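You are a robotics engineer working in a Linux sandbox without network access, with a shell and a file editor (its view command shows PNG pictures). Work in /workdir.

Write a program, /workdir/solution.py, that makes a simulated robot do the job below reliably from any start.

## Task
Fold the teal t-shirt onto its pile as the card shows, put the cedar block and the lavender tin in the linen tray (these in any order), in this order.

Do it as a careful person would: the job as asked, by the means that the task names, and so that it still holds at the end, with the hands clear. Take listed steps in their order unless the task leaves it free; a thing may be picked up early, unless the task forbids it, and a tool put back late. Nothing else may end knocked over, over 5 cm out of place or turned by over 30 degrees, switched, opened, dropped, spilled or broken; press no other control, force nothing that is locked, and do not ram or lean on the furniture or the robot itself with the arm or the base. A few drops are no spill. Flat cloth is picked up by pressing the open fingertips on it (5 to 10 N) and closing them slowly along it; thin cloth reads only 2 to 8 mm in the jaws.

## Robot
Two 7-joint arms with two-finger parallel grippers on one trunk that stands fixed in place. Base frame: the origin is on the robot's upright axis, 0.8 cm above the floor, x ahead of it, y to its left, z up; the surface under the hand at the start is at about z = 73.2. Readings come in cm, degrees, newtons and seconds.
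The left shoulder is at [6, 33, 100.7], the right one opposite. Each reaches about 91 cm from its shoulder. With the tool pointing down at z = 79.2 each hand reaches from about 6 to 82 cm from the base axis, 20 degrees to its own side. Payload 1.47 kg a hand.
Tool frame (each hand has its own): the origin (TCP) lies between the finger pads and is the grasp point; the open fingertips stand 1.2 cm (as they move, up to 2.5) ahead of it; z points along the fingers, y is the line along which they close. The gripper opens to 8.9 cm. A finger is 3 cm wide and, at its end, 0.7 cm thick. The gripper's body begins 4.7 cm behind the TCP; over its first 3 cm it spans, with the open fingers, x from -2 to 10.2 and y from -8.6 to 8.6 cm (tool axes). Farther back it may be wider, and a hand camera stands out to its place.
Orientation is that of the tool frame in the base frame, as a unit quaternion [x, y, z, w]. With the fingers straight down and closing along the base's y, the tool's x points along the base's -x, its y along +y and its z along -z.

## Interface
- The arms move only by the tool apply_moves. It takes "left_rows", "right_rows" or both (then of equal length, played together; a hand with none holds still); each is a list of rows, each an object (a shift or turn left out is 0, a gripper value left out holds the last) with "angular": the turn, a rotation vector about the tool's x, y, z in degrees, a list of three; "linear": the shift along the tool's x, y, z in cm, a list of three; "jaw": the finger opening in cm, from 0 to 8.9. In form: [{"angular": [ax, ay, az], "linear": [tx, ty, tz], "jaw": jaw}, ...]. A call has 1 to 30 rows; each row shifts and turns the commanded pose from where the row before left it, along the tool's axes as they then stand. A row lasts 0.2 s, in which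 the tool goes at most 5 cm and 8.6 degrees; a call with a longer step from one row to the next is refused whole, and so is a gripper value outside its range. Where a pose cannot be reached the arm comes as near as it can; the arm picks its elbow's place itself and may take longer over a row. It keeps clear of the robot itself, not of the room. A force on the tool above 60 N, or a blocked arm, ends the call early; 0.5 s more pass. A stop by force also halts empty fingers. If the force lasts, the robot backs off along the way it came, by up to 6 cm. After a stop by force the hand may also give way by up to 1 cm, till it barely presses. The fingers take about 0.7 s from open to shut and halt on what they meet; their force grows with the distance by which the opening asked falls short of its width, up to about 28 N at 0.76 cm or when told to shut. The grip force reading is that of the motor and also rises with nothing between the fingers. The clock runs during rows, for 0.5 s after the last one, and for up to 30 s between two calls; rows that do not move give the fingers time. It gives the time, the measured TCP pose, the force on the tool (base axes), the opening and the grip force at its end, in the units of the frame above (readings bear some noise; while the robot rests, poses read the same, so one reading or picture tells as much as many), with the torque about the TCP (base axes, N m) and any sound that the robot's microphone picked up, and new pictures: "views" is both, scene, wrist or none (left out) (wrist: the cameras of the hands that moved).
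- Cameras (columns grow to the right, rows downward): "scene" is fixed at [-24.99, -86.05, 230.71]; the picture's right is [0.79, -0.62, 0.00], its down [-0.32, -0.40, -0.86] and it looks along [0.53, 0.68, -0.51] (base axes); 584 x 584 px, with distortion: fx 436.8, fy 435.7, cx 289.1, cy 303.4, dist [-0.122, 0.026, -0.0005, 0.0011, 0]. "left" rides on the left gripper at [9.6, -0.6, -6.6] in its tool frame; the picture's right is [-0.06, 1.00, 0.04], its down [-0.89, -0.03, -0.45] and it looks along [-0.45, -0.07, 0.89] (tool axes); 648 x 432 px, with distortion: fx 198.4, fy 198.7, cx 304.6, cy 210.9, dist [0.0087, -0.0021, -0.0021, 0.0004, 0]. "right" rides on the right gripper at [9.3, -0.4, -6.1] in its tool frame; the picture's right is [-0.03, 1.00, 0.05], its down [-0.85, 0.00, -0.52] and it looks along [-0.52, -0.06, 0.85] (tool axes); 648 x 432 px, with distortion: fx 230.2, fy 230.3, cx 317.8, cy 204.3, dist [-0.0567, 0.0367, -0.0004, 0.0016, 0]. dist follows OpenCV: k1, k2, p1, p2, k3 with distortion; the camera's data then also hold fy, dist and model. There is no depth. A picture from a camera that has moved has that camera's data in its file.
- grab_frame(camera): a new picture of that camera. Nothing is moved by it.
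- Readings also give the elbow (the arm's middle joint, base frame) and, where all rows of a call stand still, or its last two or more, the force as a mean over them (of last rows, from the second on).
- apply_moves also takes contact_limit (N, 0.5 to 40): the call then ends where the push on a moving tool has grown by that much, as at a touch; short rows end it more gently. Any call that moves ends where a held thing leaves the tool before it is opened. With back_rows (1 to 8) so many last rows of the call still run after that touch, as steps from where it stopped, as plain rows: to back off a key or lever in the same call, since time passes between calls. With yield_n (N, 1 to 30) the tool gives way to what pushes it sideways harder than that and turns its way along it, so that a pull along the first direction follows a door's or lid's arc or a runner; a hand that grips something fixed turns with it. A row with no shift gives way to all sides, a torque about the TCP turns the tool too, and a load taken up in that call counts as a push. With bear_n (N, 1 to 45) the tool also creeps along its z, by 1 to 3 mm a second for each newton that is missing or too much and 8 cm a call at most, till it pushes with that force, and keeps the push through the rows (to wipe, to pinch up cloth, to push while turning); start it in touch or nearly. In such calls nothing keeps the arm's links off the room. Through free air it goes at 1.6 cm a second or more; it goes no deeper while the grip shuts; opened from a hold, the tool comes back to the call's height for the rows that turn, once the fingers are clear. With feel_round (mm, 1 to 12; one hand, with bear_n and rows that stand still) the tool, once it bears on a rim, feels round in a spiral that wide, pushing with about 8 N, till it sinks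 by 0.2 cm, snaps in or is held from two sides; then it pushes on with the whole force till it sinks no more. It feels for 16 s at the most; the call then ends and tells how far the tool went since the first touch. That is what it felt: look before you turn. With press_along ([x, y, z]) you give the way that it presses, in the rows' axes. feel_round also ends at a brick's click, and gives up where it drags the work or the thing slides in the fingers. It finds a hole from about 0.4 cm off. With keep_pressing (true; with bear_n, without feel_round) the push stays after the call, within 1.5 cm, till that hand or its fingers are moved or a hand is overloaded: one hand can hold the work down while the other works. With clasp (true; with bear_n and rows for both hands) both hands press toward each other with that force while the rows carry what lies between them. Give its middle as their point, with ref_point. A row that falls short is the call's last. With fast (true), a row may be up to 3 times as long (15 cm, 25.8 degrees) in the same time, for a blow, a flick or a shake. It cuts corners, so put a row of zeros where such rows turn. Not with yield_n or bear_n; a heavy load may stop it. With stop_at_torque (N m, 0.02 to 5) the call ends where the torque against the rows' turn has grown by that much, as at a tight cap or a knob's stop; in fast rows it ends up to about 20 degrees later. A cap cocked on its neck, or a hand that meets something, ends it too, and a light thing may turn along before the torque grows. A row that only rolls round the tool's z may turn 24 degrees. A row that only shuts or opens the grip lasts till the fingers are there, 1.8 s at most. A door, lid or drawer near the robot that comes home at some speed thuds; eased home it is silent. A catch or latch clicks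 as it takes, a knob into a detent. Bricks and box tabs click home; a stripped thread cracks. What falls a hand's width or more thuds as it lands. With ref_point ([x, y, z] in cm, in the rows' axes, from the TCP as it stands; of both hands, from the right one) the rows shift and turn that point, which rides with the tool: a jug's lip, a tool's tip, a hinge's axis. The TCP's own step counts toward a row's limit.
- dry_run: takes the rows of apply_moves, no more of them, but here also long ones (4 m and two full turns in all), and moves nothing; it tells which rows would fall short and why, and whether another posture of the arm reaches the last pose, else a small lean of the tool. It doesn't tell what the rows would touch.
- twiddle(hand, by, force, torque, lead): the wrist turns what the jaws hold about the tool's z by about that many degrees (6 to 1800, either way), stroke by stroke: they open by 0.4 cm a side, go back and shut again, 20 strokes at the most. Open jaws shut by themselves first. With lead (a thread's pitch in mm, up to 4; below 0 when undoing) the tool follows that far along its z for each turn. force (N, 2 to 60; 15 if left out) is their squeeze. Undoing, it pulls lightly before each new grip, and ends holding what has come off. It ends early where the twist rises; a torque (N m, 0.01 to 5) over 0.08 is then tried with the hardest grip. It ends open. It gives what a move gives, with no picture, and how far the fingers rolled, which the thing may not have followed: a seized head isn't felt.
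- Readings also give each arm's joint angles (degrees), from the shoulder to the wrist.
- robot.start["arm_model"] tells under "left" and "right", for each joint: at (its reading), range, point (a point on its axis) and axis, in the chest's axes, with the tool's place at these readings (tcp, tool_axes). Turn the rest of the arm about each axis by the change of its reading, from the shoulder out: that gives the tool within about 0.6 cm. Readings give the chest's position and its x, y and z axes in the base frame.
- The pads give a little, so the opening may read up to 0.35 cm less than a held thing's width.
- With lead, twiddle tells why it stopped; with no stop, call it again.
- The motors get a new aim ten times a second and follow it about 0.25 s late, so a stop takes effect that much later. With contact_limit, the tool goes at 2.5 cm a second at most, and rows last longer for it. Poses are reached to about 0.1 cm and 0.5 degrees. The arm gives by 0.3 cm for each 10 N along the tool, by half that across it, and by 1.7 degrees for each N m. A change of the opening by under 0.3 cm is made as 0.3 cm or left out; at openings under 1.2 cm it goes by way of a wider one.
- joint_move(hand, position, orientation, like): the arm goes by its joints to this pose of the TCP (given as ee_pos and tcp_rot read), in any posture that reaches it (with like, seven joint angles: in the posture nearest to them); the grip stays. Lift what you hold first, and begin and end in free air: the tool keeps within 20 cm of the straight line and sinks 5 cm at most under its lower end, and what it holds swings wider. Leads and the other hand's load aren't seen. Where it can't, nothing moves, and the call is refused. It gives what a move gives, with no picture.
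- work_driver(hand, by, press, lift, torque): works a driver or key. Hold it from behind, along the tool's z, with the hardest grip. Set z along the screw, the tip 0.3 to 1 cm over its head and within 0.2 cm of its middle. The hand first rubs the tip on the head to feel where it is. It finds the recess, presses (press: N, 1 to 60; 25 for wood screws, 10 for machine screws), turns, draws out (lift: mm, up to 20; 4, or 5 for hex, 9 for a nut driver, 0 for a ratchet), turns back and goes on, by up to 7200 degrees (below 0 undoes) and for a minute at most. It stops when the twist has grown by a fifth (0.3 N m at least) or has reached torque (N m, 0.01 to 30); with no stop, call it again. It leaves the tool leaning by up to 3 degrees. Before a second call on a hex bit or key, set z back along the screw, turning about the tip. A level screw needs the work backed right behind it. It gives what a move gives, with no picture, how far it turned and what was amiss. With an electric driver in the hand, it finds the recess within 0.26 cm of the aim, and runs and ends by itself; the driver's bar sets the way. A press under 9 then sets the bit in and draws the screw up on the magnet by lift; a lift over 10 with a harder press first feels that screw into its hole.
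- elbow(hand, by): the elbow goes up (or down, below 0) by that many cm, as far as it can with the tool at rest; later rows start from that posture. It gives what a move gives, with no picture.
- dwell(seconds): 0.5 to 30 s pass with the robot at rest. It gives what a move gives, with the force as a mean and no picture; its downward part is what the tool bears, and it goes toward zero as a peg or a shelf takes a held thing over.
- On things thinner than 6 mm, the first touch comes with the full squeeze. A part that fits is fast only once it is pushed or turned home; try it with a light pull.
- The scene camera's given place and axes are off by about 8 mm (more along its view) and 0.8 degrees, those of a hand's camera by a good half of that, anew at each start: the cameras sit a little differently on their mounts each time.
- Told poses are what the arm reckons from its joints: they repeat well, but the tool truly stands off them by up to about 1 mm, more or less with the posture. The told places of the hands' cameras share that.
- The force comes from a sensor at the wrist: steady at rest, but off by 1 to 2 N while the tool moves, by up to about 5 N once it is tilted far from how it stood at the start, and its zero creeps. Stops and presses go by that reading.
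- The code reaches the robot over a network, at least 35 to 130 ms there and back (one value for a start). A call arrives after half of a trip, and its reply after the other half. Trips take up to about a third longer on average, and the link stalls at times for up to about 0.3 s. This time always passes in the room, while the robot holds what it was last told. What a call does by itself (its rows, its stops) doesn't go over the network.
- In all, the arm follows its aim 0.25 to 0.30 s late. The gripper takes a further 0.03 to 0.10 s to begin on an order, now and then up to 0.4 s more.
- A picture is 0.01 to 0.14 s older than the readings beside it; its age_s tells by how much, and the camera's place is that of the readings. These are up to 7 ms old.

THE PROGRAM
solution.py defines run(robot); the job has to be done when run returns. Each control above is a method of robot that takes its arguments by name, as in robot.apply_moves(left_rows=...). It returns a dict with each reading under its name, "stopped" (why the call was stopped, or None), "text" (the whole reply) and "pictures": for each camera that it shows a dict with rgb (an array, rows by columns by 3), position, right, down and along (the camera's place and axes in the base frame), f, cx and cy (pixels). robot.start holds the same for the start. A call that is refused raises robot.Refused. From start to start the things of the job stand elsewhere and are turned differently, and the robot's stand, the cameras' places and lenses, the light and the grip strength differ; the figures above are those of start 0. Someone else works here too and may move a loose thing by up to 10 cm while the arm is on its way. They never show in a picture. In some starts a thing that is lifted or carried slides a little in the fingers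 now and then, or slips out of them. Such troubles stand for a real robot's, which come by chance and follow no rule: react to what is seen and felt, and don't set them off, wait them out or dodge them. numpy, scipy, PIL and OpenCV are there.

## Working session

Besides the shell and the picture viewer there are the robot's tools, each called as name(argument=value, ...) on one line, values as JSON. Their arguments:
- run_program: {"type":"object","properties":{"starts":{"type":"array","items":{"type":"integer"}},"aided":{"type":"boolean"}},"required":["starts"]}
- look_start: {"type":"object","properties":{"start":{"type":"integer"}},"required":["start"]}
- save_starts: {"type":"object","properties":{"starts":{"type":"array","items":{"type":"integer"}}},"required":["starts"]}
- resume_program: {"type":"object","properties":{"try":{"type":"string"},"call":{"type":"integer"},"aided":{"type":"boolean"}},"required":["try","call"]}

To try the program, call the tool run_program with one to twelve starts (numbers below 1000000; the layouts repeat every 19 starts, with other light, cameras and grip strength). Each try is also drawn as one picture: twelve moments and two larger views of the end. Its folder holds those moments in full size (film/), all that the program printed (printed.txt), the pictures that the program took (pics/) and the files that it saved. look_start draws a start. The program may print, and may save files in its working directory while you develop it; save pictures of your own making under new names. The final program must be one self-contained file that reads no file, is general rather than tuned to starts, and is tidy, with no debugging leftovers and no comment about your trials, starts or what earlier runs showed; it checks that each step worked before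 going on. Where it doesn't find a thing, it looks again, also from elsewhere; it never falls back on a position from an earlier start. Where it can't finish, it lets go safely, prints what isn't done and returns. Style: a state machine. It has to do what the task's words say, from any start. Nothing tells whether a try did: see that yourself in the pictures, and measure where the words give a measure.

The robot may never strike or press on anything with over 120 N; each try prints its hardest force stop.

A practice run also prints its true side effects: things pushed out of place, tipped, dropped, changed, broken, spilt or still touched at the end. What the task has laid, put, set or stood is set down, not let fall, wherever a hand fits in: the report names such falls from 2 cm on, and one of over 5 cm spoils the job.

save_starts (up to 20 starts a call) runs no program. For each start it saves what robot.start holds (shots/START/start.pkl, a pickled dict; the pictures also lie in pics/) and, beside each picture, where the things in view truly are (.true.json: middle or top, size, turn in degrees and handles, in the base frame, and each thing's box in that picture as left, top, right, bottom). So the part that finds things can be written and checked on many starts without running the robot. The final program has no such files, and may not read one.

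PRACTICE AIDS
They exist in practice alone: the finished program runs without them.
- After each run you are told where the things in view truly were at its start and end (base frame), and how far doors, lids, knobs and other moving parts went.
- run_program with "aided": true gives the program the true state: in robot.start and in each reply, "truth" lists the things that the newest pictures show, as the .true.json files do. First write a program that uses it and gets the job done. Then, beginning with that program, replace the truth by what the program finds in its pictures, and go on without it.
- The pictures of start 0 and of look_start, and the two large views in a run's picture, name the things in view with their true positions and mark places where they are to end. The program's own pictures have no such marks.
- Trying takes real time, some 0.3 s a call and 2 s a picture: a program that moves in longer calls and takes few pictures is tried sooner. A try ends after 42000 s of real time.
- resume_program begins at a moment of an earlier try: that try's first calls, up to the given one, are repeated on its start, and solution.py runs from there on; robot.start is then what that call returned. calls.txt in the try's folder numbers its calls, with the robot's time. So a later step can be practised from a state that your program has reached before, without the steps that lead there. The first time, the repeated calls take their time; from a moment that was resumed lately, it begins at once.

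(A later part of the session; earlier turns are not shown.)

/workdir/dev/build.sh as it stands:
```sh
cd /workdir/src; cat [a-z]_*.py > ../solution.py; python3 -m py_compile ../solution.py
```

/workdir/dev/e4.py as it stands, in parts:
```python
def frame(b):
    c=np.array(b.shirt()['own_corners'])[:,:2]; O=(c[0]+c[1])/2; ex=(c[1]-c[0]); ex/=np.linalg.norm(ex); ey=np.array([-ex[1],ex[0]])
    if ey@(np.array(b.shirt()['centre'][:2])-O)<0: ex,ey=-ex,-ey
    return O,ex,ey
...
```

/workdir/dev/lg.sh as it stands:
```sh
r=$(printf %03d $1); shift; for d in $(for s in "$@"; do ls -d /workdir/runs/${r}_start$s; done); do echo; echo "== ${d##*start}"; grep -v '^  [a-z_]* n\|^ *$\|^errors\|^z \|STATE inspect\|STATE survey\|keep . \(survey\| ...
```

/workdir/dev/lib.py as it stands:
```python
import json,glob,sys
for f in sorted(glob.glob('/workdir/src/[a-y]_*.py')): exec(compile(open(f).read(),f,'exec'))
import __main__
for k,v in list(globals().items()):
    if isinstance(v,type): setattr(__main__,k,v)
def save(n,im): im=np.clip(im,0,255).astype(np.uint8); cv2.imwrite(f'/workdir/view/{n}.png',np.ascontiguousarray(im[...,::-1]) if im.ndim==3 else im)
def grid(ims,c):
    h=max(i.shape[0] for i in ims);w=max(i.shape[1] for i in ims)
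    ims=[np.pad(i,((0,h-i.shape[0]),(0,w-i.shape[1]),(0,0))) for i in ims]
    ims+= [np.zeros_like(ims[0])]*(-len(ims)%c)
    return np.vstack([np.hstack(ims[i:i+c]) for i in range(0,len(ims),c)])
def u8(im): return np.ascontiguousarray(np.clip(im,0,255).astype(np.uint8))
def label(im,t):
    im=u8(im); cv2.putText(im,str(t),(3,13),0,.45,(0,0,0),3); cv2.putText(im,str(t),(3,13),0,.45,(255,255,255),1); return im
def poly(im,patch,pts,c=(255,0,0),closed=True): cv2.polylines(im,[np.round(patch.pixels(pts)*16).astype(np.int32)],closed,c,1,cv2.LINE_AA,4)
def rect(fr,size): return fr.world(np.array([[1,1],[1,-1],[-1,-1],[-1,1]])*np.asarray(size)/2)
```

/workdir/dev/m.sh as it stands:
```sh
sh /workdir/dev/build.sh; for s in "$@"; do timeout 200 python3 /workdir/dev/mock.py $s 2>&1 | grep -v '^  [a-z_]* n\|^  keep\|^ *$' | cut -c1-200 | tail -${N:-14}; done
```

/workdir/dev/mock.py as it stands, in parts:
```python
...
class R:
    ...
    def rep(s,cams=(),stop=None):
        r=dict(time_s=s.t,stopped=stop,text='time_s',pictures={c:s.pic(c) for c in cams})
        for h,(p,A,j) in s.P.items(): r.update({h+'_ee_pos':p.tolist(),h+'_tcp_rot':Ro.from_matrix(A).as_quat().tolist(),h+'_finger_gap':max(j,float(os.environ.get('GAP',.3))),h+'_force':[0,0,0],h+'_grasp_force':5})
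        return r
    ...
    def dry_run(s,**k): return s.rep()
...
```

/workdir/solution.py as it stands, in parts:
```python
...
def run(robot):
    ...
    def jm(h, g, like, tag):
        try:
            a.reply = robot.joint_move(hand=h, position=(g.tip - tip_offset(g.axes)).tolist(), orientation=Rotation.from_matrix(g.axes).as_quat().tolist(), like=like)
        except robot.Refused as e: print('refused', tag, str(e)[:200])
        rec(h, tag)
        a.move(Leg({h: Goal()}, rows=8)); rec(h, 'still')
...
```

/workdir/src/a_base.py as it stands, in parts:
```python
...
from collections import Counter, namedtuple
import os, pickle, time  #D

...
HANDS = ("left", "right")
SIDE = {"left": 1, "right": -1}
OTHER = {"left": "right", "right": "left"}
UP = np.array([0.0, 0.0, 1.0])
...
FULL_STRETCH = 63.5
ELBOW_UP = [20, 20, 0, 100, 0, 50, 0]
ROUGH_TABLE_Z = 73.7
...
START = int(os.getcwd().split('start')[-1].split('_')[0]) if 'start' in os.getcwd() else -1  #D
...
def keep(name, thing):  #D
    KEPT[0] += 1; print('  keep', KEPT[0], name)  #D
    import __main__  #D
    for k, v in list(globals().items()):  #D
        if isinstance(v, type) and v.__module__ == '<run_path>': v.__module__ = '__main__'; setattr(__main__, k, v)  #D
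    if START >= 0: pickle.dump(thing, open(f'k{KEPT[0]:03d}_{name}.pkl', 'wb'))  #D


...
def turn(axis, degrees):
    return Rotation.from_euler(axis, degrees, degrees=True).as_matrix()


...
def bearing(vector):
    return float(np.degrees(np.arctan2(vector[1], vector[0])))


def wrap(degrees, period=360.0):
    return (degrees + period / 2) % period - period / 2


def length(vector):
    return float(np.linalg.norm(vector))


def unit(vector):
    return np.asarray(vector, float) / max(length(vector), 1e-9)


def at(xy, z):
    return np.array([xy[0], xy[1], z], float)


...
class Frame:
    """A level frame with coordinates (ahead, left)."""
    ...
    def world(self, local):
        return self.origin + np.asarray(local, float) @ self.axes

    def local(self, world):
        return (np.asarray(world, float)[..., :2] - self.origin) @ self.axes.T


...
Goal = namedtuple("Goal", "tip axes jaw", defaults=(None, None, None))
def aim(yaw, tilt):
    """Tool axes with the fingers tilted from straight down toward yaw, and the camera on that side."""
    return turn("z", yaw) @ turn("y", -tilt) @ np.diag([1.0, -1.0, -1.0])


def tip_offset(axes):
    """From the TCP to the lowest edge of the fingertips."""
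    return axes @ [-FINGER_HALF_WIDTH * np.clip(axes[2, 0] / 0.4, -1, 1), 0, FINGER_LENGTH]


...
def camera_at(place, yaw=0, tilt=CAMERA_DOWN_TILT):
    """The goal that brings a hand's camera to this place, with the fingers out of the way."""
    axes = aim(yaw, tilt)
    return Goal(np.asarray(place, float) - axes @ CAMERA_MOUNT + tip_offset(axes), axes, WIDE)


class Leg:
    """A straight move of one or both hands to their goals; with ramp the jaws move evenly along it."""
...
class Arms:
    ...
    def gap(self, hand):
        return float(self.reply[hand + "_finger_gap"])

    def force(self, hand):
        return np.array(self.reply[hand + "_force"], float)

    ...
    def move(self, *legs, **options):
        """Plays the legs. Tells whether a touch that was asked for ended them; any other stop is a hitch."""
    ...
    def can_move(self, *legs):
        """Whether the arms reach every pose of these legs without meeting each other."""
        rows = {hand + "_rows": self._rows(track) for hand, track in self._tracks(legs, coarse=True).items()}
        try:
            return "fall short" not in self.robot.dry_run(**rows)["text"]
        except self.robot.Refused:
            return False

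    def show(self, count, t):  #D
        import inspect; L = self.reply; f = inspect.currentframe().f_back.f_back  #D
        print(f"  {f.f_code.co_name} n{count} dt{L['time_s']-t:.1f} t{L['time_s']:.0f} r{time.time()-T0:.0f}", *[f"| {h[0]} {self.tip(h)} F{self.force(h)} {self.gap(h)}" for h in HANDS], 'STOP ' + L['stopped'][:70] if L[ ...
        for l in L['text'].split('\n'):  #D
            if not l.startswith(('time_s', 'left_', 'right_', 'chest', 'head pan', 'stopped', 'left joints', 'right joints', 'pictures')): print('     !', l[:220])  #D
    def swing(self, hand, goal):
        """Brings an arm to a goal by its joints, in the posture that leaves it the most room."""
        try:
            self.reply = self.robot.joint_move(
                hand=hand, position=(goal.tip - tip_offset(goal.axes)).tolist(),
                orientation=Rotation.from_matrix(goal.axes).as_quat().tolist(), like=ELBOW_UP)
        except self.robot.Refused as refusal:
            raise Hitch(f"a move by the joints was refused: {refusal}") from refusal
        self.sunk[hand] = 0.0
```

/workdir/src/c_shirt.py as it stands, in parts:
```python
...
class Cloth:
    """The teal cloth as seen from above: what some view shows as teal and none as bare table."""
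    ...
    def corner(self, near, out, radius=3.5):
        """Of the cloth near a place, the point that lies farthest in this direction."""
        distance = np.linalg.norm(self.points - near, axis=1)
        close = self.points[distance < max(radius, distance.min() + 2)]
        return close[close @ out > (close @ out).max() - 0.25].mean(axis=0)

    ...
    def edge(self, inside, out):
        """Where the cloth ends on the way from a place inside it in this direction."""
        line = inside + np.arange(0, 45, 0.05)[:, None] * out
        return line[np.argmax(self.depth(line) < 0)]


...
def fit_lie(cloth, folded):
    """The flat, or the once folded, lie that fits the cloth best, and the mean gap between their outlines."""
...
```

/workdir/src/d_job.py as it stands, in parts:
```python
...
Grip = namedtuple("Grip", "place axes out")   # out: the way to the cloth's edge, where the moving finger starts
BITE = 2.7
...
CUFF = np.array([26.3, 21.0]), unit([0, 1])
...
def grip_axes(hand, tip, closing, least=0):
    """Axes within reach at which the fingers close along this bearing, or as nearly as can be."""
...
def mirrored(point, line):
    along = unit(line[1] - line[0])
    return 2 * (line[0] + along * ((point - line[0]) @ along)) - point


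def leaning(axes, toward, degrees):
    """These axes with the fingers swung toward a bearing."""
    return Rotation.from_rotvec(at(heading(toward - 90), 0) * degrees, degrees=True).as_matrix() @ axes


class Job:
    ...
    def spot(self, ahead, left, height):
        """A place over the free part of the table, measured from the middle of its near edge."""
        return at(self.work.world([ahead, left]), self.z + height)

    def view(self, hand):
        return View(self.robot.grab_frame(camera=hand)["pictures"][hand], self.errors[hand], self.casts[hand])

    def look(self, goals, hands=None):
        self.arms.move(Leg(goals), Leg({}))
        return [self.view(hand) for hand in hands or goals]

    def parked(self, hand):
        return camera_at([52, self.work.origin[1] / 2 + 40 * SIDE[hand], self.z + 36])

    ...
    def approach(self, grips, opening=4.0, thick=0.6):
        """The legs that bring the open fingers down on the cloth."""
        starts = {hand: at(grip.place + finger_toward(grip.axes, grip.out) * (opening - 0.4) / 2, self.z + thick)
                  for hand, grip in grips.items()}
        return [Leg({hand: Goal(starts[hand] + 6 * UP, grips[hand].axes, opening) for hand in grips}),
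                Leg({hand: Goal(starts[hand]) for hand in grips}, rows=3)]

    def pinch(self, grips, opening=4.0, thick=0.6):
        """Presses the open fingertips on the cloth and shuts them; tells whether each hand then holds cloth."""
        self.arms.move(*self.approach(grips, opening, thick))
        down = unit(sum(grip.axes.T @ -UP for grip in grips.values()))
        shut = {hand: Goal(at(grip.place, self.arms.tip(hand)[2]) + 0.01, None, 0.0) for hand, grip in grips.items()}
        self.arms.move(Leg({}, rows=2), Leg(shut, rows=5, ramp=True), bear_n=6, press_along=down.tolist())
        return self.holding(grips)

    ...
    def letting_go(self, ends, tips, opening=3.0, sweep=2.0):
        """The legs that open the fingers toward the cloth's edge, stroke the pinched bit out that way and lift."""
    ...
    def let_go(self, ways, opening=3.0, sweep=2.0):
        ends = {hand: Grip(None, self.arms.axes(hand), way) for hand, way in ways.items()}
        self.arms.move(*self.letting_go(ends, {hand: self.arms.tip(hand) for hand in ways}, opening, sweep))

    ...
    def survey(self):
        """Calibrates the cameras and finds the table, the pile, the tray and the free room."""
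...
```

```bash
cd /workdir; python3 - <<'E'
import re
p='src/a_base.py'; s=open(p).read()
s=s.replace('''def tip_offset(axes):''','''def level(yaw, pitch, side):
    """Tool axes with one finger over the other, heading toward yaw and pitched down; the camera is on this side."""
    return aim(yaw, 90 - pitch) @ turn("z", -90 * side)


def tip_offset(axes):''')
s=s.replace('''    def force(self, hand):''','''    def joints(self, hand):
        return np.array(self.reply[hand + "_joint angles"], float)

    def force(self, hand):''')
s=s.replace('''            return "fall short" not in self.robot.dry_run(**rows)["text"]''','''            text = self.robot.dry_run(**rows)["text"]
            if 'fall short' in text: print('  dry n', re.sub(r'hand would fall short: row [0-9, ]*|\\(1 is at the shoulder\\)', '', text).replace('\\n', ' ')[:250])  #D
            return "fall short" not in text''')
s=s.replace("import os, pickle, time  #D","import os, pickle, time, re  #D")
s=s.replace('''{self.tip(h)} F{self.force(h)} {self.gap(h)}"''','''{self.tip(h)} F{length(self.force(h)):.0f} {self.gap(h)} q{self.joints(h).astype(int)}"''')
s=s.replace('''    def swing(self, hand, goal):''','''    def swing(self, hand, goal, like=ELBOW_UP):''').replace("like=ELBOW_UP)\n        except","like=like)\n        except")
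s=s.replace('''        self.sunk[hand] = 0.0

''','''        self.sunk[hand] = 0.0
        self.show(0, 0)  #D

''')
s=s.replace("ELBOW_UP = [20, 20, 0, 100, 0, 50, 0]","ELBOW_UP = [20, -10, 0, 120, 0, 45, 0]")
open(p,'w').write(s)
p='dev/mock.py'; s=open(p).read()
s=s.replace("h+'_force':[0,0,0],","h+'_force':[0,0,0],h+'_joint angles':[0]*7,")
open(p,'w').write(s)
E
cat > src/z_dev.py <<'E'
def rolled(axes, about, degrees):
    return Rotation.from_rotvec(at(about, 0) * degrees, degrees=True).as_matrix() @ axes

VAR = dict(over=3.0, pitch=25, lean=0, bite=2.7, endp=120, mode='edge', layp=45, w=6.0, pre=None)
VAR.update({11: {}, 30: dict(lean=35, mode='pinch'), 49: dict(over=2.5, bite=2.0, endp=105, layp=35), 68: dict(over=3.5, pitch=15, lean=50, bite=2.0, mode='pinch', layp=35),
            87: dict(pitch=35, endp=130, w=6.4, bite=1.6), 106: dict(pre='hem', mode='pinch'), 125: dict(pre='hemedge'), 144: dict(pre='flip')}.get(START, {}))


class Dev(Job):
    def truth(self, r):
        for t in r.get('truth', []):
            if 'teal' in t['name']: print('  TRUE top', round(t['top_z'] - self.z, 1), 'own', self.work.local(np.array(t['own_corners'])).round(1).tolist(), 'neck', self.work.local(t['neck']))

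    def look_at_cloth(self):
        for hand in sorted(HANDS, key=lambda h: -self.arms.tip(h)[0]):
            if np.abs(self.arms.joints(hand)[[0, 2, 4, 6]]).max() > 75:
                self.arms.swing(hand, self.parked(hand))
        cloth = Job.look_at_cloth(self)
        self.truth(self.robot.dry_run(left_rows=[{}]))
        return cloth

    def first(self):
        self.cloth = self.look_at_cloth()
        self.lie, misfit = fit_lie(self.cloth, False)
        print('misfit', round(misfit, 2), self.work.local(self.lie.frame.origin), round(wrap(self.lie.frame.yaw - self.work.yaw), 1))

    def draw(self):
        shirt, goal = self.lie.frame, Frame(self.work.world([-VAR['over'], self.work.local(self.lie.frame.origin)[1] + 1]), self.work.yaw)
        grips = {}
        for hand in HANDS:
            place = shirt.world([6, 9 * SIDE[hand]])
            grips[hand] = Grip(place, aim(self.work.yaw - 15 * SIDE[hand], 0), np.zeros(2))
        self.arms.move(*self.approach(grips, 3.0))
        z = {hand: self.arms.tip(hand)[2] for hand in HANDS}
        self.arms.move(Leg({}, rows=3), Leg({hand: Goal(at(goal.world([6, 9.1 * SIDE[hand]]), z[hand])) for hand in HANDS}, step=1.0), bear_n=3)
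        self.arms.move(Leg({hand: Goal(at(self.arms.tip(hand), self.z + 6)) for hand in HANDS}))
        self.first()

    def edge_approach(self, hand, left, axes):
        tip = self.spot(-0.5, left, 0.3)
        low = tip - 0.8 * UP
        return [Leg({hand: Goal(low - 5 * at(self.work.ahead, 0) + 8 * UP, axes, 7.0)}), Leg({hand: Goal(low - 3.5 * at(self.work.ahead, 0))}), Leg({hand: Goal(low)}, rows=2),
                Leg({hand: Goal(tip, None, 0.0)}, rows=5, ramp=True)]

    def ready(self, hand, left, side):
        tip = self.spot(0, left, 17)
        inward = -SIDE[hand]
        goal = Goal(tip, level(self.work.yaw, VAR['pitch'], side))
        self.arms.move(Leg({hand: Goal(tip, level(self.work.yaw, 60, inward))}), Leg({hand: Goal(tip - 5 * UP, level(self.work.yaw, VAR['pitch'], inward))}),
                       *[Leg({hand: Goal(None, level(self.work.yaw, VAR['pitch'], inward * k))}) for k in (2, 3) if side != inward])

    def fold_sides(self):
        shirt = self.lie.frame
        for side, rest in ((-1, 1.0), (1, 1.3)):
            out, line = side * shirt.left, shirt.world(np.array([(0, VAR['w']), (33.4, 7.8)]) * [1, side])
            cuff = self.cloth.corner(shirt.world(CUFF[0] * [1, side]), out)
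            rim = self.cloth.edge(shirt.world([5, 0]), out)
            start = self.work.local(rim)[1] - side * 1.7
            hinge = self.work.local(line[0])[1] + 0.4 * side
            near = "right" if self.spot(0, hinge, 0)[1] > 0 else "left"
            far = OTHER[near]
            place = cuff - VAR['bite'] * out - 0.9 * shirt.ahead
            target = mirrored(place, line) + 0.5 * out
            self.arms.move(Leg({far: self.parked(far)}))
            self.ready(near, start, -side)
            axes = level(self.work.yaw, VAR['pitch'], -side)
            for lean, skew in ((VAR['lean'], 6), (VAR['lean'] / 2, 6), (0, 12), (0, 25), (0, 40)):
                grip = Grip(place, grip_axes(far, at(place, self.z), bearing(out) - skew / 2 * SIDE[far]), out)
                end = Grip(target, leaning(grip_axes(far, at(target, self.z), bearing(out) - skew * SIDE[far], lean / 2), bearing(out), lean), -out)
                arc = self.arc({far: grip}, {far: end}, rest + lean / 60)
                for leg, angle in zip(arc, np.linspace(0, np.pi, len(arc) + 1)[1:]):
                    leg.goals[near] = Goal(self.spot(-0.5, hinge + (start - hinge) * np.cos(angle), 0.3 + rest * angle / np.pi + 0.9 * abs(start - hinge) * np.sin(angle)),
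                                           axes @ turn("z", side * np.degrees(angle)), 0.0)
                if self.arms.can_move(*self.edge_approach(near, start, axes), *self.approach({far: grip}), *arc): break
            print('side', side, 'near', near, 'lean', lean, skew)
            self.arms.move(*self.edge_approach(near, start, axes)[:3], views='wrist')
            self.arms.move(self.edge_approach(near, start, axes)[3])
            if not self.pinch({far: grip}): print('MISS cuff')
            self.arms.move(*arc, views='wrist')
            tip = self.arms.tip(near)
            legs = self.letting_go({far: end}, {far: self.arms.tip(far)})
            legs[0].goals[near] = Goal(tip + 0.3 * UP, None, 2.0)
            legs[1].goals[near] = Goal(tip + at(-3.5 * self.work.ahead, 0.3))
            legs[2].goals[near] = Goal(tip + at(-4 * self.work.ahead, 7))
            self.arms.move(*legs, Leg({far: self.parked(far), near: Goal(tip + 17 * UP)}))
            self.cloth = self.look_at_cloth()

    def fold_hem(self):
        cloth = self.cloth; pts = self.work.local(cloth.points)
        left = pts[(pts[:, 0] > 0) & (pts[:, 0] < 3), 1].mean(); top = pts[:, 0].max(); left_top = pts[pts[:, 0] > top - 8, 1].mean()
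        hand = "right" if self.spot(0, left, 0)[1] > 0 else "left"; eye = OTHER[hand]; side = -SIDE[hand]
        self.arms.move(Leg({eye: camera_at(self.spot(20, left + 30 * SIDE[eye], 32), -30 * SIDE[eye], 35)}))
        self.ready(hand, left, side)
        ax = lambda p: level(self.work.yaw, p, side)
        self.arms.move(*self.edge_approach(hand, left, ax(VAR['pitch']))[:3], views='wrist')
        self.arms.move(self.edge_approach(hand, left, ax(VAR['pitch']))[3])
        crease = -3.0 if VAR['mode'] == 'edge' else 3.0
        pull = top - (17.5 + crease)
        self.arms.move(Leg({hand: Goal(self.spot(-1.5, left, 4), ax(55))}, step=2), Leg({hand: Goal(self.spot(-0.5 - pull + 4.2, left, 10), ax(85))}, step=2), Leg({}), views='both')
        v = self.view(eye); keep('pull', ([v], self.work, self.z, None))
        top = self.work.local(Cloth([v], self.table, self.z + 0.5).points)[:, 0].max(); print('collar at', round(top, 1), 'wanted', 17.5 + crease)
        a0 = self.work.local(self.arms.tip(hand))[0]; a1 = top - 1.5 - (VAR['over'] - 0.5) - 0.7; c = top - 17.5
        path = [(c - 2, 12.5, 95), (c + 4, 12, 105), (c + 9, 9, 115), (a1 - 0.7, 5.5, 130), (a1, 3.0, 130)]
        self.arms.move(*[Leg({hand: Goal(self.spot(a, left + (left_top - left) * (i + 1) / 5, h), ax(min(p, VAR['endp'])))}, step=2.5) for i, (a, h, p) in enumerate(path)], views='both')
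        self.view(eye)
        tip = self.arms.tip(hand)
        self.arms.move(Leg({hand: Goal(tip + at(1.2 * self.work.ahead, 0.2), None, 3.0)}, rows=3, ramp=True), Leg({hand: Goal(tip + at(6 * self.work.ahead, 0))}, step=2), Leg({hand: Goal(tip + at(6 * self.work.ahead, 8), ax(90))}))
        self.cloth = self.look_at_cloth()

    def stack(self):
        cloth, pile, hand = self.cloth, self.pile.frame, "right"; pts = self.work.local(cloth.points)
        crease, top, left = pts[:, 0].min(), pts[:, 0].max(), pts[:, 1].mean(); yaw = self.work.yaw
        print('packet', np.ptp(pts, axis=0), 'crease', round(crease, 1))
        self.arms.move(Leg({"left": self.parked("left")}))
        if VAR['mode'] == 'edge' and crease < -1.5:
            self.ready(hand, left, -1)
            self.arms.move(*self.edge_approach(hand, left, level(yaw, VAR['pitch'], -1)), views='wrist')
            held = -crease - 0.5
            self.arms.move(Leg({hand: Goal(self.spot(1, left, 7), level(yaw, 45, -1))}, step=2.5), Leg({hand: Goal(self.spot(7, left, 18), level(yaw - 10, 60, -1))}, step=2.5), views='both')
            self.arms.move(Leg({hand: Goal(self.spot(10, left - 5, 25), level(yaw - 70, 80, -1))}))
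        else:
            place = self.work.world([crease + 2.7, left]); held = 1.8
            self.arms.move(Leg({hand: Goal(at(place, self.z + 12), level(yaw, 90, -1))}))
            if not self.pinch({hand: Grip(place, level(yaw, 90, -1), -self.work.ahead)}, 5.0, 2.0): print('MISS crease')
            self.arms.move(Leg({hand: Goal(at(place + 1 * self.work.ahead, self.z + 7))}, step=2.5), Leg({hand: Goal(at(place + 6 * self.work.ahead, self.z + 19))}, step=2.5), views='both')
            self.arms.move(Leg({hand: Goal(self.spot(10, left - 5, 25), aim(yaw, 0))}))
        front, H = self.pile.size[0] / 2, top - crease - held
        P = lambda a, h, p: Leg({hand: Goal(at(pile.world([a, 0]), self.pile.top + h), level(pile.yaw, p, 1))}, step=2.5)
        self.arms.move(Leg({hand: Goal(at(pile.world([front - 2, 0]), self.pile.top + H + 4), level(pile.yaw, 75, 1)),
                            "left": camera_at(self.spot(14, -4, 28), -80, 65)}), P(front - 0.5, H - 2, 65), views='both')
        end = front - H + 0.5
        self.arms.move(P(front - 6, H - 6, 60), P(end + 3, 4, VAR['layp']), P(end, 1.5, VAR['layp']), views='both'); self.view('left')
        tip = self.arms.tip(hand)
        self.arms.move(Leg({hand: Goal(tip + 0.6 * UP, None, 3.0)}, rows=3, ramp=True),
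                       Leg({hand: Goal(tip + at(-5 * pile.ahead, 1.0))}, step=2), Leg({hand: Goal(tip + at(-5 * pile.ahead, 10), level(pile.yaw, 70, 1))}))
        self.view('left')
        views = self.look({"left": self.parked("left"), hand: camera_at(at(pile.world([-2, 0]), self.z + 32), pile.yaw)}, [hand])
        keep('final', (views, self.work, self.pile.top + 1, None))
        self.truth(self.robot.dry_run(left_rows=[{}]))

    def hem_lay(self, edge):
        shirt = self.lie.frame
        if edge:
            self.draw(); shirt = self.lie.frame
        grips = {}
        for hand in HANDS:
            out = unit(-shirt.ahead + SIDE[hand] * shirt.left)
            place = shirt.world([4.5, 10.7 * SIDE[hand]]) if edge else self.cloth.corner(shirt.world([0, 13.3 * SIDE[hand]]), out) - 3 * out
            grips[hand] = Grip(place, aim(shirt.yaw + (0 if edge else 40) * SIDE[hand], 0), out)
        self.pinch(grips); span = length(grips['left'].place - grips['right'].place)
        def G(a, h, t): return Leg({hand: Goal(self.spot(a, SIDE[hand] * span / 2 + 2, h), leaning(grips[hand].axes, shirt.yaw - 20 * SIDE[hand], t)) for hand in HANDS}, step=4)
        self.arms.move(G(10, 18, 20), G(26, 36, 55), G(33, 36, 62), views='scene')
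        self.arms.move(G(31, 31, 58), G(17, 15, 30), G(6, 3, 20), G(2, 0.8, 20))
        self.let_go({hand: grips[hand].out for hand in HANDS}, sweep=1.5)
        self.first()

    def flip(self):
        shirt = self.lie.frame; out = -shirt.left
        cuff = self.cloth.corner(shirt.world(CUFF[0] * [1, -1]), out); hem = self.cloth.corner(shirt.world([0, -13.3]), unit(out - shirt.ahead))
        places = {'right': cuff - BITE * out - 0.9 * shirt.ahead, 'left': hem - BITE * out + 1.6 * shirt.ahead}
        ax = lambda h, p: grip_axes(h, p, bearing(out) - (20 if h == 'left' else 10) * SIDE[h], 45 if h == 'left' else 0)
        self.pinch({h: Grip(p, ax(h, at(p, self.z)), out) for h, p in places.items()})
        def G(l, h, ang):
            goals = {}
            for hand, p in places.items():
                a, r = shirt.local(p); r = -r - 10.6
                tip = at(shirt.world([a, l + r * np.cos(np.radians(ang))]), self.z + h + r * np.sin(np.radians(ang)))
                goals[hand] = Goal(tip, ax(hand, tip))
            return Leg(goals, step=4)
        self.arms.move(G(-8, 15, 120), G(-8, 32, 90), G(-21, 32, 90), views='scene')
        self.arms.move(G(-19, 27, 85), G(-5, 14, 60), G(8, 3, 20), G(11, 0.8, 0))
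        self.let_go(dict.fromkeys(HANDS, -out))
        self.first()


def run(robot):
    import traceback
    j = Dev(robot)
    try:
        j.survey(); j.first()
        if VAR['pre'] == 'flip': j.flip()
        elif VAR['pre']: j.hem_lay(VAR['pre'] == 'hemedge')
        for step in (j.draw, j.fold_sides, j.fold_hem, j.stack):
            print('STATE', step.__name__); step()
    except Exception as e:
        print('CRASH', traceback.format_exc(-3))
    print(' ' * 2500)
E
N=8 sh dev/m.sh 11 30 106
```

```text
misfit 0.12 [2.4 5.5] -4.1
STATE fold_sides
side -1 near left lean 0 6
side 1 near left lean 0 6
STATE fold_hem
collar at 37.4 wanted 14.5
STATE stack
packet [36.  42.6] crease 1.6
misfit 0.09 [2.4 5.7] -4.5
STATE fold_sides
side -1 near left lean 35 6
side 1 near left lean 35 6
STATE fold_hem
collar at 38.0 wanted 20.5
STATE stack
packet [37.  42.6] crease 1.2
misfit 0.12 [2.4 5.5] -4.1
STATE fold_sides
side -1 near left lean 0 6
side 1 near left lean 0 6
STATE fold_hem
collar at 37.4 wanted 20.5
STATE stack
packet [36.  42.6] crease 1.6
```

run_program(starts=[11,30,49,68,87,106,125,144], aided=true)

```text
start 11: the program ran to its end; ended at 130 s after 61 calls; force stops 0; side effects: none; picture: runs/014_start11/film.png
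truly, at the start (base frame, cm): teal baby t-shirt middle [69.1, -11.4, 74.5], its own corners (two of the hem, then the upper outer ends) [[52.7, 4.2, 74.4], [49.4, -22.5, 74.7], [75.3, -33.3, 74.5], [80.4, 8.2, 74.5]], the middle of its top edge [85.1, -13.4, 74.4], 100% lying open; cedar block middle [61.3, 29.3, 75.2], turned -73.0 degrees; linen tray top [64.4, -53.7, 74.6], turned -98.0 degrees; lavender tin middle [59.9, 15.2, 75.3], turned 0.0 degrees
truly, at the end (base frame, cm): teal baby t-shirt middle [64.1, -9.0, 74.9], its own corners (two of the hem, then the upper outer ends) [[50.4, 4.6, 74.4], [50.0, -20.3, 74.9], [73.5, -4.4, 75.8], [71.1, -14.7, 76.4]], the middle of its top edge [79.7, -10.1, 74.4], 52% lying open; cedar block middle [61.3, 29.3, 75.2], turned -73.0 degrees; linen tray top [64.4, -53.7, 74.6], turned -98.0 degrees; lavender tin middle [59.9, 15.2, 75.3], turned 0.0 degrees; folded baby t-shirt middle [59.7, -53.6, 77.6], turned -97.0 degrees; folded baby t-shirt middle [60.4, -53.0, 75.6], turned -100.0 degrees; linen tray middle [64.4, -53.7, 75.3], turned -98.0 degrees; folding card middle [88.2, -53.2, 85.9], turned -95.0 degrees
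truly, parts that move: brown carton left bottom flap turns from 90 (shut) to 0 (open) degrees: 0 at the start, 0 to 0 on the way, 0 at the end; brown carton back wall turns from 90 (shut) to 0 (open) degrees: 178 at the start, 178 to 178 on the way, 178 at the end; brown carton back bottom flap turns from 90 (shut) to 0 (open) degrees: 0 at the start, 0 to 0 on the way, 0 at the end; brown carton front bottom flap turns from 90 (shut) to 0 (open) degrees: 0 at the start, 0 to 0 on the way, 0 at the end; brown carton back top flap turns from 90 (shut) to 0 (open) degrees: 0 at the start, 0 to 0 on the way, 0 at the end

start 30: the program ran to its end; ended at 77 s after 35 calls; force stops 0; side effects: baby tee is still touched; picture: runs/014_start30/film.png
truly, at the start (base frame, cm): teal baby t-shirt middle [69.1, -11.4, 74.5], its own corners (two of the hem, then the upper outer ends) [[52.7, 4.2, 74.4], [49.4, -22.5, 74.7], [75.3, -33.3, 74.5], [80.4, 8.2, 74.5]], the middle of its top edge [85.1, -13.4, 74.4], 100% lying open; cedar block middle [61.3, 29.3, 75.2], turned -73.0 degrees; linen tray top [64.4, -53.7, 74.6], turned -98.0 degrees; lavender tin middle [59.9, 15.2, 75.3], turned 0.0 degrees
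truly, at the end (base frame, cm): teal baby t-shirt middle [64.5, -6.8, 74.6], its own corners (two of the hem, then the upper outer ends) [[48.5, 4.8, 71.9], [50.4, -20.6, 74.8], [73.9, -6.0, 77.1], [74.2, 10.6, 74.5]], the middle of its top edge [79.8, -10.8, 74.4], 77% lying open; linen tray top [64.4, -53.7, 74.6], turned -98.0 degrees; lavender tin middle [59.9, 15.2, 75.3], turned 0.0 degrees; brown carton back bottom flap middle [46.7, -20.9, 40.9], turned to 0.0 degrees (shut 90.0, open 0.0); brown carton front bottom flap middle [56.9, -7.3, 39.9], turned to 0.0 degrees (shut 90.0, open 0.0); brown carton left bottom flap middle [59.4, -4.8, 40.6], turned to 0.0 degrees (shut 90.0, open 0.0); brown carton back wall middle [54.2, -26.6, 40.9], turned to 178.0 degrees (shut 90.0, open 0.0); olive soap middle [57.0, 13.6, 42.2], turned -96.0 degrees
truly, parts that move: brown carton left bottom flap turns from 90 (shut) to 0 (open) degrees: 0 at the start, 0 to 0 on the way, 0 at the end; brown carton back wall turns from 90 (shut) to 0 (open) degrees: 178 at the start, 178 to 178 on the way, 178 at the end; brown carton back bottom flap turns from 90 (shut) to 0 (open) degrees: 0 at the start, 0 to 0 on the way, 0 at the end; brown carton back top flap turns from 90 (shut) to 0 (open) degrees: 0 at the start, 0 to 0 on the way, 0 at the end; brown carton front bottom flap turns from 90 (shut) to 0 (open) degrees: 0 at the start, 0 to 0 on the way, 0 at the end

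start 49: the program ran to its end; ended at 133 s after 61 calls; force stops 0; side effects: baby tee is still touched; picture: runs/014_start49/film.png
truly, at the start (base frame, cm): teal baby t-shirt middle [69.1, -11.4, 74.5], its own corners (two of the hem, then the upper outer ends) [[52.7, 4.2, 74.4], [49.4, -22.5, 74.7], [75.3, -33.3, 74.5], [80.4, 8.2, 74.5]], the middle of its top edge [85.1, -13.4, 74.4], 100% lying open; cedar block middle [61.3, 29.3, 75.2], turned -73.0 degrees; linen tray top [64.4, -53.7, 74.6], turned -98.0 degrees; lavender tin middle [59.9, 15.2, 75.3], turned 0.0 degrees; folded baby t-shirt middle [59.7, -53.6, 77.6], turned -97.0 degrees; folded baby t-shirt middle [60.4, -53.0, 75.6], turned -100.0 degrees; linen tray middle [64.4, -53.7, 75.3], turned -98.0 degrees; folding card middle [88.2, -53.2, 85.9], turned -95.0 degrees
truly, at the end (base frame, cm): teal baby t-shirt middle [52.9, -7.3, 75.6], its own corners (two of the hem, then the upper outer ends) [[58.0, -8.0, 76.8], [58.2, -6.9, 78.3], [55.3, -2.3, 75.9], [54.5, -12.0, 75.2]], the middle of its top edge [61.1, -9.4, 74.4], 22% lying open; linen tray top [64.4, -53.7, 74.6], turned -98.0 degrees; lavender tin middle [59.9, 15.2, 75.3], turned 0.0 degrees; folded baby t-shirt middle [59.7, -53.6, 77.6], turned -97.0 degrees; folded baby t-shirt middle [60.4, -53.0, 75.6], turned -100.0 degrees; linen tray middle [64.4, -53.7, 75.3], turned -98.0 degrees; folding card middle [88.2, -53.2, 85.9], turned -95.0 degrees; brown carton left bottom flap middle [59.4, -4.8, 40.6], turned to 0.0 degrees (shut 90.0, open 0.0); brown carton front bottom flap middle [56.9, -7.3, 39.9], turned to 0.0 degrees (shut 90.0, open 0.0); brown carton left wall middle [66.5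, -10.2, 40.6], turned to 2.0 degrees (shut 90.0, open 0.0); brown carton back bottom flap middle [46.7, -20.9, 40.9], turned to 0.0 degrees (shut 90.0, open 0.0); brown carton back wall middle [54.2, -26.6, 40.9], turned to 178.0 degrees (shut 90.0, open 0.0); rose soap middle [65.4, 13.1, 42.2], turned -92.0 degrees
truly, parts that move: brown carton left bottom flap turns from 90 (shut) to 0 (open) degrees: 0 at the start, 0 to 0 on the way, 0 at the end; brown carton left wall turns from 90 (shut) to 0 (open) degrees: 2 at the start, 2 to 2 on the way, 2 at the end; brown carton front bottom flap turns from 90 (shut) to 0 (open) degrees: 0 at the start, 0 to 0 on the way, 0 at the end; brown carton back wall turns from 90 (shut) to 0 (open) degrees: 178 at the start, 178 to 178 on the way, 178 at the end; brown carton back bottom flap turns from 90 (shut) to 0 (open) degrees: 0 at the start, 0 to 0 on the way, 0 at the end; brown carton back top flap turns from 90 (shut) to 0 (open) degrees: 0 at the start, 0 to 0 on the way, 0 at the end

start 68: the program ran to its end; ended at 75 s after 36 calls; force stops 0; side effects: baby tee is still touched; picture: runs/014_start68/film.png
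truly, at the start (base frame, cm): teal baby t-shirt middle [69.1, -11.4, 74.5], its own corners (two of the hem, then the upper outer ends) [[52.7, 4.2, 74.4], [49.4, -22.5, 74.7], [75.3, -33.3, 74.5], [80.4, 8.2, 74.5]], the middle of its top edge [85.1, -13.4, 74.4], 100% lying open; cedar block middle [61.3, 29.3, 75.2], turned -73.0 degrees; linen tray top [64.4, -53.7, 74.6], turned -98.0 degrees; lavender tin middle [59.9, 15.2, 75.3], turned 0.0 degrees
truly, at the end (base frame, cm): teal baby t-shirt middle [63.4, -6.8, 74.6], its own corners (two of the hem, then the upper outer ends) [[48.6, 4.1, 70.9], [48.1, -8.3, 75.9], [73.9, -5.9, 75.9], [73.3, 10.1, 74.6]], the middle of its top edge [78.9, -11.4, 74.4], 70% lying open; cedar block middle [61.3, 29.3, 75.2], turned -73.0 degrees; linen tray top [64.4, -53.7, 74.6], turned -98.0 degrees; brown carton back bottom flap middle [46.7, -20.9, 40.9], turned to 0.0 degrees (shut 90.0, open 0.0); brown carton front bottom flap middle [56.9, -7.3, 39.9], turned to 0.0 degrees (shut 90.0, open 0.0); brown carton left bottom flap middle [59.4, -4.8, 40.6], turned to 0.0 degrees (shut 90.0, open 0.0); brown carton back wall middle [54.2, -26.6, 40.9], turned to 178.0 degrees (shut 90.0, open 0.0); olive soap middle [57.0, 13.6, 42.2], turned -96.0 degrees; soap drying board middle [65.7, 18.9, 40.2], turned -94.0 degrees
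truly, parts that move: brown carton left bottom flap turns from 90 (shut) to 0 (open) degrees: 0 at the start, 0 to 0 on the way, 0 at the end; brown carton front bottom flap turns from 90 (shut) to 0 (open) degrees: 0 at the start, 0 to 0 on the way, 0 at the end; brown carton back wall turns from 90 (shut) to 0 (open) degrees: 178 at the start, 178 to 178 on the way, 178 at the end; brown carton back bottom flap turns from 90 (shut) to 0 (open) degrees: 0 at the start, 0 to 0 on the way, 0 at the end; brown carton back top flap turns from 90 (shut) to 0 (open) degrees: 0 at the start, 0 to 0 on the way, 0 at the end; brown carton left wall turns from 90 (shut) to 0 (open) degrees: 2 at the start, 2 to 2 on the way, 2 at the end

start 87: the program ran to its end; ended at 127 s after 61 calls; force stops 0; side effects: baby tee is still touched; picture: runs/014_start87/film.png
truly, at the start (base frame, cm): teal baby t-shirt middle [69.1, -11.4, 74.5], its own corners (two of the hem, then the upper outer ends) [[52.7, 4.2, 74.4], [49.4, -22.5, 74.7], [75.3, -33.3, 74.5], [80.4, 8.2, 74.5]], the middle of its top edge [85.1, -13.4, 74.4], 100% lying open; cedar block middle [61.3, 29.3, 75.2], turned -73.0 degrees; linen tray top [64.4, -53.7, 74.6], turned -98.0 degrees; lavender tin middle [59.9, 15.2, 75.3], turned 0.0 degrees
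truly, at the end (base frame, cm): teal baby t-shirt middle [51.7, -7.0, 76.7], its own corners (two of the hem, then the upper outer ends) [[48.5, -2.1, 82.1], [52.1, -17.1, 74.5], [56.1, -0.6, 75.7], [52.3, -9.6, 76.4]], the middle of its top edge [62.1, -8.8, 74.4], 30% lying open; cedar block middle [61.3, 29.3, 75.2], turned -73.0 degrees; lavender tin middle [59.9, 15.2, 75.3], turned 0.0 degrees; folded baby t-shirt middle [59.7, -53.6, 77.6], turned -97.0 degrees; folded baby t-shirt middle [60.4, -53.0, 75.6], turned -100.0 degrees; linen tray middle [64.4, -53.7, 75.3], turned -98.0 degrees; folding card middle [88.2, -53.2, 85.9], turned -95.0 degrees
truly, parts that move: brown carton left bottom flap turns from 90 (shut) to 0 (open) degrees: 0 at the start, 0 to 0 on the way, 0 at the end; brown carton back wall turns from 90 (shut) to 0 (open) degrees: 178 at the start, 178 to 178 on the way, 178 at the end; brown carton back bottom flap turns from 90 (shut) to 0 (open) degrees: 0 at the start, 0 to 0 on the way, 0 at the end; brown carton back top flap turns from 90 (shut) to 0 (open) degrees: 0 at the start, 0 to 0 on the way, 0 at the end; brown carton front bottom flap turns from 90 (shut) to 0 (open) degrees: 0 at the start, 0 to 0 on the way, 0 at the end

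start 106: the program ran to its end; ended at 154 s after 70 calls; force stops 0; side effects: baby tee is still touched; picture: runs/014_start106/film.png
truly, at the start (base frame, cm): teal baby t-shirt middle [69.1, -11.4, 74.5], its own corners (two of the hem, then the upper outer ends) [[52.7, 4.2, 74.4], [49.4, -22.5, 74.7], [75.3, -33.3, 74.5], [80.4, 8.2, 74.5]], the middle of its top edge [85.1, -13.4, 74.4], 100% lying open; cedar block middle [61.3, 29.3, 75.2], turned -73.0 degrees; linen tray top [64.4, -53.7, 74.6], turned -98.0 degrees; lavender tin middle [59.9, 15.2, 75.3], turned 0.0 degrees; folded baby t-shirt middle [59.7, -53.6, 77.6], turned -97.0 degrees; folded baby t-shirt middle [60.4, -53.0, 75.6], turned -100.0 degrees; linen tray middle [64.4, -53.7, 75.3], turned -98.0 degrees
truly, at the end (base frame, cm): teal baby t-shirt middle [56.6, -11.7, 76.9], its own corners (two of the hem, then the upper outer ends) [[54.7, -3.4, 74.6], [50.4, -15.8, 81.9], [60.0, -11.1, 75.6], [59.1, -14.0, 77.1]], the middle of its top edge [68.5, -12.1, 74.4], 27% lying open; cedar block middle [61.3, 29.3, 75.2], turned -73.0 degrees; linen tray top [64.4, -53.7, 74.6], turned -98.0 degrees; lavender tin middle [59.9, 15.2, 75.3], turned 0.0 degrees; folded baby t-shirt middle [59.7, -53.6, 77.6], turned -97.0 degrees; folded baby t-shirt middle [60.4, -53.0, 75.6], turned -100.0 degrees; linen tray middle [64.4, -53.7, 75.3], turned -98.0 degrees; folding card middle [88.2, -53.2, 85.9], turned -95.0 degrees
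truly, parts that move: brown carton back bottom flap turns from 90 (shut) to 0 (open) degrees: 0 at the start, 0 to 0 on the way, 0 at the end; brown carton back wall turns from 90 (shut) to 0 (open) degrees: 178 at the start, 178 to 178 on the way, 178 at the end; brown carton back top flap turns from 90 (shut) to 0 (open) degrees: 0 at the start, 0 to 0 on the way, 0 at the end; brown carton left bottom flap turns from 90 (shut) to 0 (open) degrees: 0 at the start, 0 to 0 on the way, 0 at the end; brown carton front bottom flap turns from 90 (shut) to 0 (open) degrees: 0 at the start, 0 to 0 on the way, 0 at the end

start 125: the program ran to its end; ended at 155 s after 77 calls; force stops 0; side effects: baby tee is still touched; picture: runs/014_start125/film.png
truly, at the start (base frame, cm): teal baby t-shirt middle [69.1, -11.4, 74.5], its own corners (two of the hem, then the upper outer ends) [[52.7, 4.2, 74.4], [49.4, -22.5, 74.7], [75.3, -33.3, 74.5], [80.4, 8.2, 74.5]], the middle of its top edge [85.1, -13.4, 74.4], 100% lying open; cedar block middle [61.3, 29.3, 75.2], turned -73.0 degrees; linen tray top [64.4, -53.7, 74.6], turned -98.0 degrees; lavender tin middle [59.9, 15.2, 75.3], turned 0.0 degrees; folded baby t-shirt middle [59.7, -53.6, 77.6], turned -97.0 degrees; folded baby t-shirt middle [60.4, -53.0, 75.6], turned -100.0 degrees; linen tray middle [64.4, -53.7, 75.3], turned -98.0 degrees
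truly, at the end (base frame, cm): teal baby t-shirt middle [51.6, -11.8, 77.4], its own corners (two of the hem, then the upper outer ends) [[53.2, -11.3, 82.1], [53.0, -12.6, 88.1], [53.4, -8.2, 75.8], [52.7, -11.7, 77.7]], the middle of its top edge [62.2, -12.8, 74.4], 27% lying open; cedar block middle [61.3, 29.3, 75.2], turned -73.0 degrees; linen tray top [64.4, -53.7, 74.6], turned -98.0 degrees; lavender tin middle [59.9, 15.2, 75.3], turned 0.0 degrees; folded baby t-shirt middle [59.7, -53.6, 77.6], turned -97.0 degrees; folded baby t-shirt middle [60.4, -53.0, 75.6], turned -100.0 degrees; linen tray middle [64.4, -53.7, 75.3], turned -98.0 degrees; folding card middle [88.2, -53.2, 85.9], turned -95.0 degrees
truly, parts that move: brown carton left bottom flap turns from 90 (shut) to 0 (open) degrees: 0 at the start, 0 to 0 on the way, 0 at the end; brown carton left wall turns from 90 (shut) to 0 (open) degrees: 2 at the start, 2 to 2 on the way, 2 at the end; brown carton left top flap turns from 90 (shut) to 0 (open) degrees: 0 at the start, 0 to 0 on the way, 0 at the end; brown carton back wall turns from 90 (shut) to 0 (open) degrees: 178 at the start, 178 to 178 on the way, 178 at the end; brown carton back bottom flap turns from 90 (shut) to 0 (open) degrees: 0 at the start, 0 to 0 on the way, 0 at the end; brown carton back top flap turns from 90 (shut) to 0 (open) degrees: 0 at the start, 0 to 0 on the way, 0 at the end; brown carton front bottom flap turns from 90 (shut) to 0 (open) degrees: 0 at the start, 0 to 0 on the way, 0 at the end

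start 144: the program ran to its end; ended at 56 s after 22 calls; force stops 0; side effects: baby tee is still touched; picture: runs/014_start144/film.png
truly, at the start (base frame, cm): teal baby t-shirt middle [69.1, -11.4, 74.5], its own corners (two of the hem, then the upper outer ends) [[52.7, 4.2, 74.4], [49.4, -22.5, 74.7], [75.3, -33.3, 74.5], [80.4, 8.2, 74.5]], the middle of its top edge [85.1, -13.4, 74.4], 100% lying open; cedar block middle [61.3, 29.3, 75.2], turned -73.0 degrees; linen tray top [64.4, -53.7, 74.6], turned -98.0 degrees; lavender tin middle [59.9, 15.2, 75.3], turned 0.0 degrees
truly, at the end (base frame, cm): teal baby t-shirt middle [69.0, -9.6, 74.7], its own corners (two of the hem, then the upper outer ends) [[49.4, -19.6, 75.3], [53.7, 1.6, 75.0], [79.8, 6.2, 78.2], [74.1, -30.9, 74.6]], the middle of its top edge [84.7, -11.8, 74.4], 97% lying open; cedar block middle [61.3, 29.3, 75.2], turned -73.0 degrees; linen tray top [64.4, -53.7, 74.6], turned -98.0 degrees; lavender tin middle [59.9, 15.2, 75.3], turned 0.0 degrees; brown carton left bottom flap middle [59.4, -4.8, 40.6], turned to 0.0 degrees (shut 90.0, open 0.0); brown carton front bottom flap middle [56.9, -7.3, 39.9], turned to 0.0 degrees (shut 90.0, open 0.0); lavender soap middle [57.7, 25.2, 42.2], turned -91.0 degrees; brown carton back bottom flap middle [46.7, -20.9, 40.9], turned to 0.0 degrees (shut 90.0, open 0.0)
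truly, parts that move: brown carton left bottom flap turns from 90 (shut) to 0 (open) degrees: 0 at the start, 0 to 0 on the way, 0 at the end; brown carton front bottom flap turns from 90 (shut) to 0 (open) degrees: 0 at the start, 0 to 0 on the way, 0 at the end; brown carton back bottom flap turns from 90 (shut) to 0 (open) degrees: 0 at the start, 0 to 0 on the way, 0 at the end; brown carton back wall turns from 90 (shut) to 0 (open) degrees: 178 at the start, 178 to 178 on the way, 178 at the end; brown carton back top flap turns from 90 (shut) to 0 (open) degrees: 0 at the start, 0 to 0 on the way, 0 at the end
```

```bash
cd /workdir/dev; for s in 11 30 49 68 87 106 125 144; do echo; echo "== $s"; grep -h 'TRUE\|side \|misfit\|collar\|packet\|Hitch\|  !\|dry n\|MISS' ../runs/014_start$s/printed.txt | grep -v 'raise' | sed 's/ own.*//; s/out of reach, approached as far as the arm can//; s/  */ /g' | cut -c1-150 | tr '\n' ';'; done; python3 kv.py 7 4 14_49/cloth@1: 14_87/cloth@1: 14_106/cloth@1: 14_125/cloth@2: 14_11/cloth@1:
```

```text
== 11
 TRUE top 0.8;misfit 0.07 [2.4 4.1] -3.1; TRUE top 0.7;misfit 0.51 [-2.8 5.1] -0.7;side -1 near left lean 0 6; TRUE top 2.1;side 1 near left lean 0 6; TRUE top 2.6;collar at 32.0 wanted 14.5; ! left hand : row 12 (row 12: the arm is stretched; short by 0.3 cm and 0.0 degrees);Hitch: a pose was out of reach;
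== 30
 TRUE top 0.8;misfit 0.08 [2.3 4.3] -3.4; TRUE top 0.7;misfit 0.5 [-2.9 5.4] -1.0;side -1 near left lean 35 6; ! right hand : row 1 (row 1: the arm is stretched; short by 0.5 cm and 0.0 degrees);Hitch: a pose was out of reach;
== 49
 TRUE top 0.8;misfit 0.11 [2.1 4.3] -3.5; TRUE top 0.7;misfit 0.32 [-2. 5.3] -1.2;side -1 near left lean 0 6; TRUE top 2.6;side 1 near left lean 0 6; TRUE top 3.3;collar at 13.4 wanted 14.5; ! left hand : row 15 (row 15: the arm is stretched; short by 0.7 cm and 0.0 degrees);Hitch: a pose was out of reach;
== 68
 TRUE top 0.8;misfit 0.09 [2. 4.2] -3.5; TRUE top 0.8;misfit 0.51 [-3.1 5.1] -0.3; dry n right (row 15: the arm is stretched; short by 3.3 cm and 2.0 degrees; no clear posture reaches the last pose from here; it does with the tool t;side -1 near left lean 25.0 6; ! right hand : row 2 (row 2: the arm is stretched; short by 0.5 cm and 0.0 degrees);Hitch: a pose was out of reach;
== 87
 TRUE top 0.8;misfit 0.08 [2.1 4.3] -3.4; TRUE top 0.8;misfit 0.34 [-2.6 5.4] -0.9;side -1 near left lean 0 6; TRUE top 3.7;side 1 near left lean 0 6; TRUE top 3.7;collar at 14.2 wanted 14.5; ! left hand : row 10 (row 10: the arm is stretched; short by 1.2 cm and 2.0 degrees);Hitch: a pose was out of reach;
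== 106
 TRUE top 0.9;misfit 0.11 [2.3 4.2] -3.3; TRUE top 2.9;misfit 0.53 [0.1 1.8] -1.2; TRUE top 2.9;misfit 0.67 [-2. 2.8] 0.1;side -1 near left lean 0 6; TRUE top 3.3;side 1 near left lean 0 6; TRUE top 3.9;collar at 21.0 wanted 20.5; ! left hand : row 8 (row 8: the arm is stretched; short by 1.6 cm and 2.0 degrees);Hitch: a pose was out of reach;
== 125
 TRUE top 0.9;misfit 0.09 [2.1 4.3] -3.5; TRUE top 0.9;misfit 0.3 [-2.5 5.5] -0.9; TRUE top 3.2;misfit 0.89 [-4. 0.7] 2.6; TRUE top 3.5;misfit 0.99 [-4. 0.8] 2.6;side -1 near left lean 0 6; TRUE top 3.6;side 1 near left lean 0 6; TRUE top 3.7;collar at 14.4 wanted 14.5; ! left hand : row 9 (row 9: the arm is stretched; short by 1.6 cm and 3.0 degrees);Hitch: a pose was out of reach;
== 144
 TRUE top 1.0;misfit 0.1 [2.1 4.4] -3.6; ! right hand : row 17 (row 17: the arm would meet the other arm; short by 0.5 cm and 1.0 degrees);Hitch: a pose was out of reach;
```

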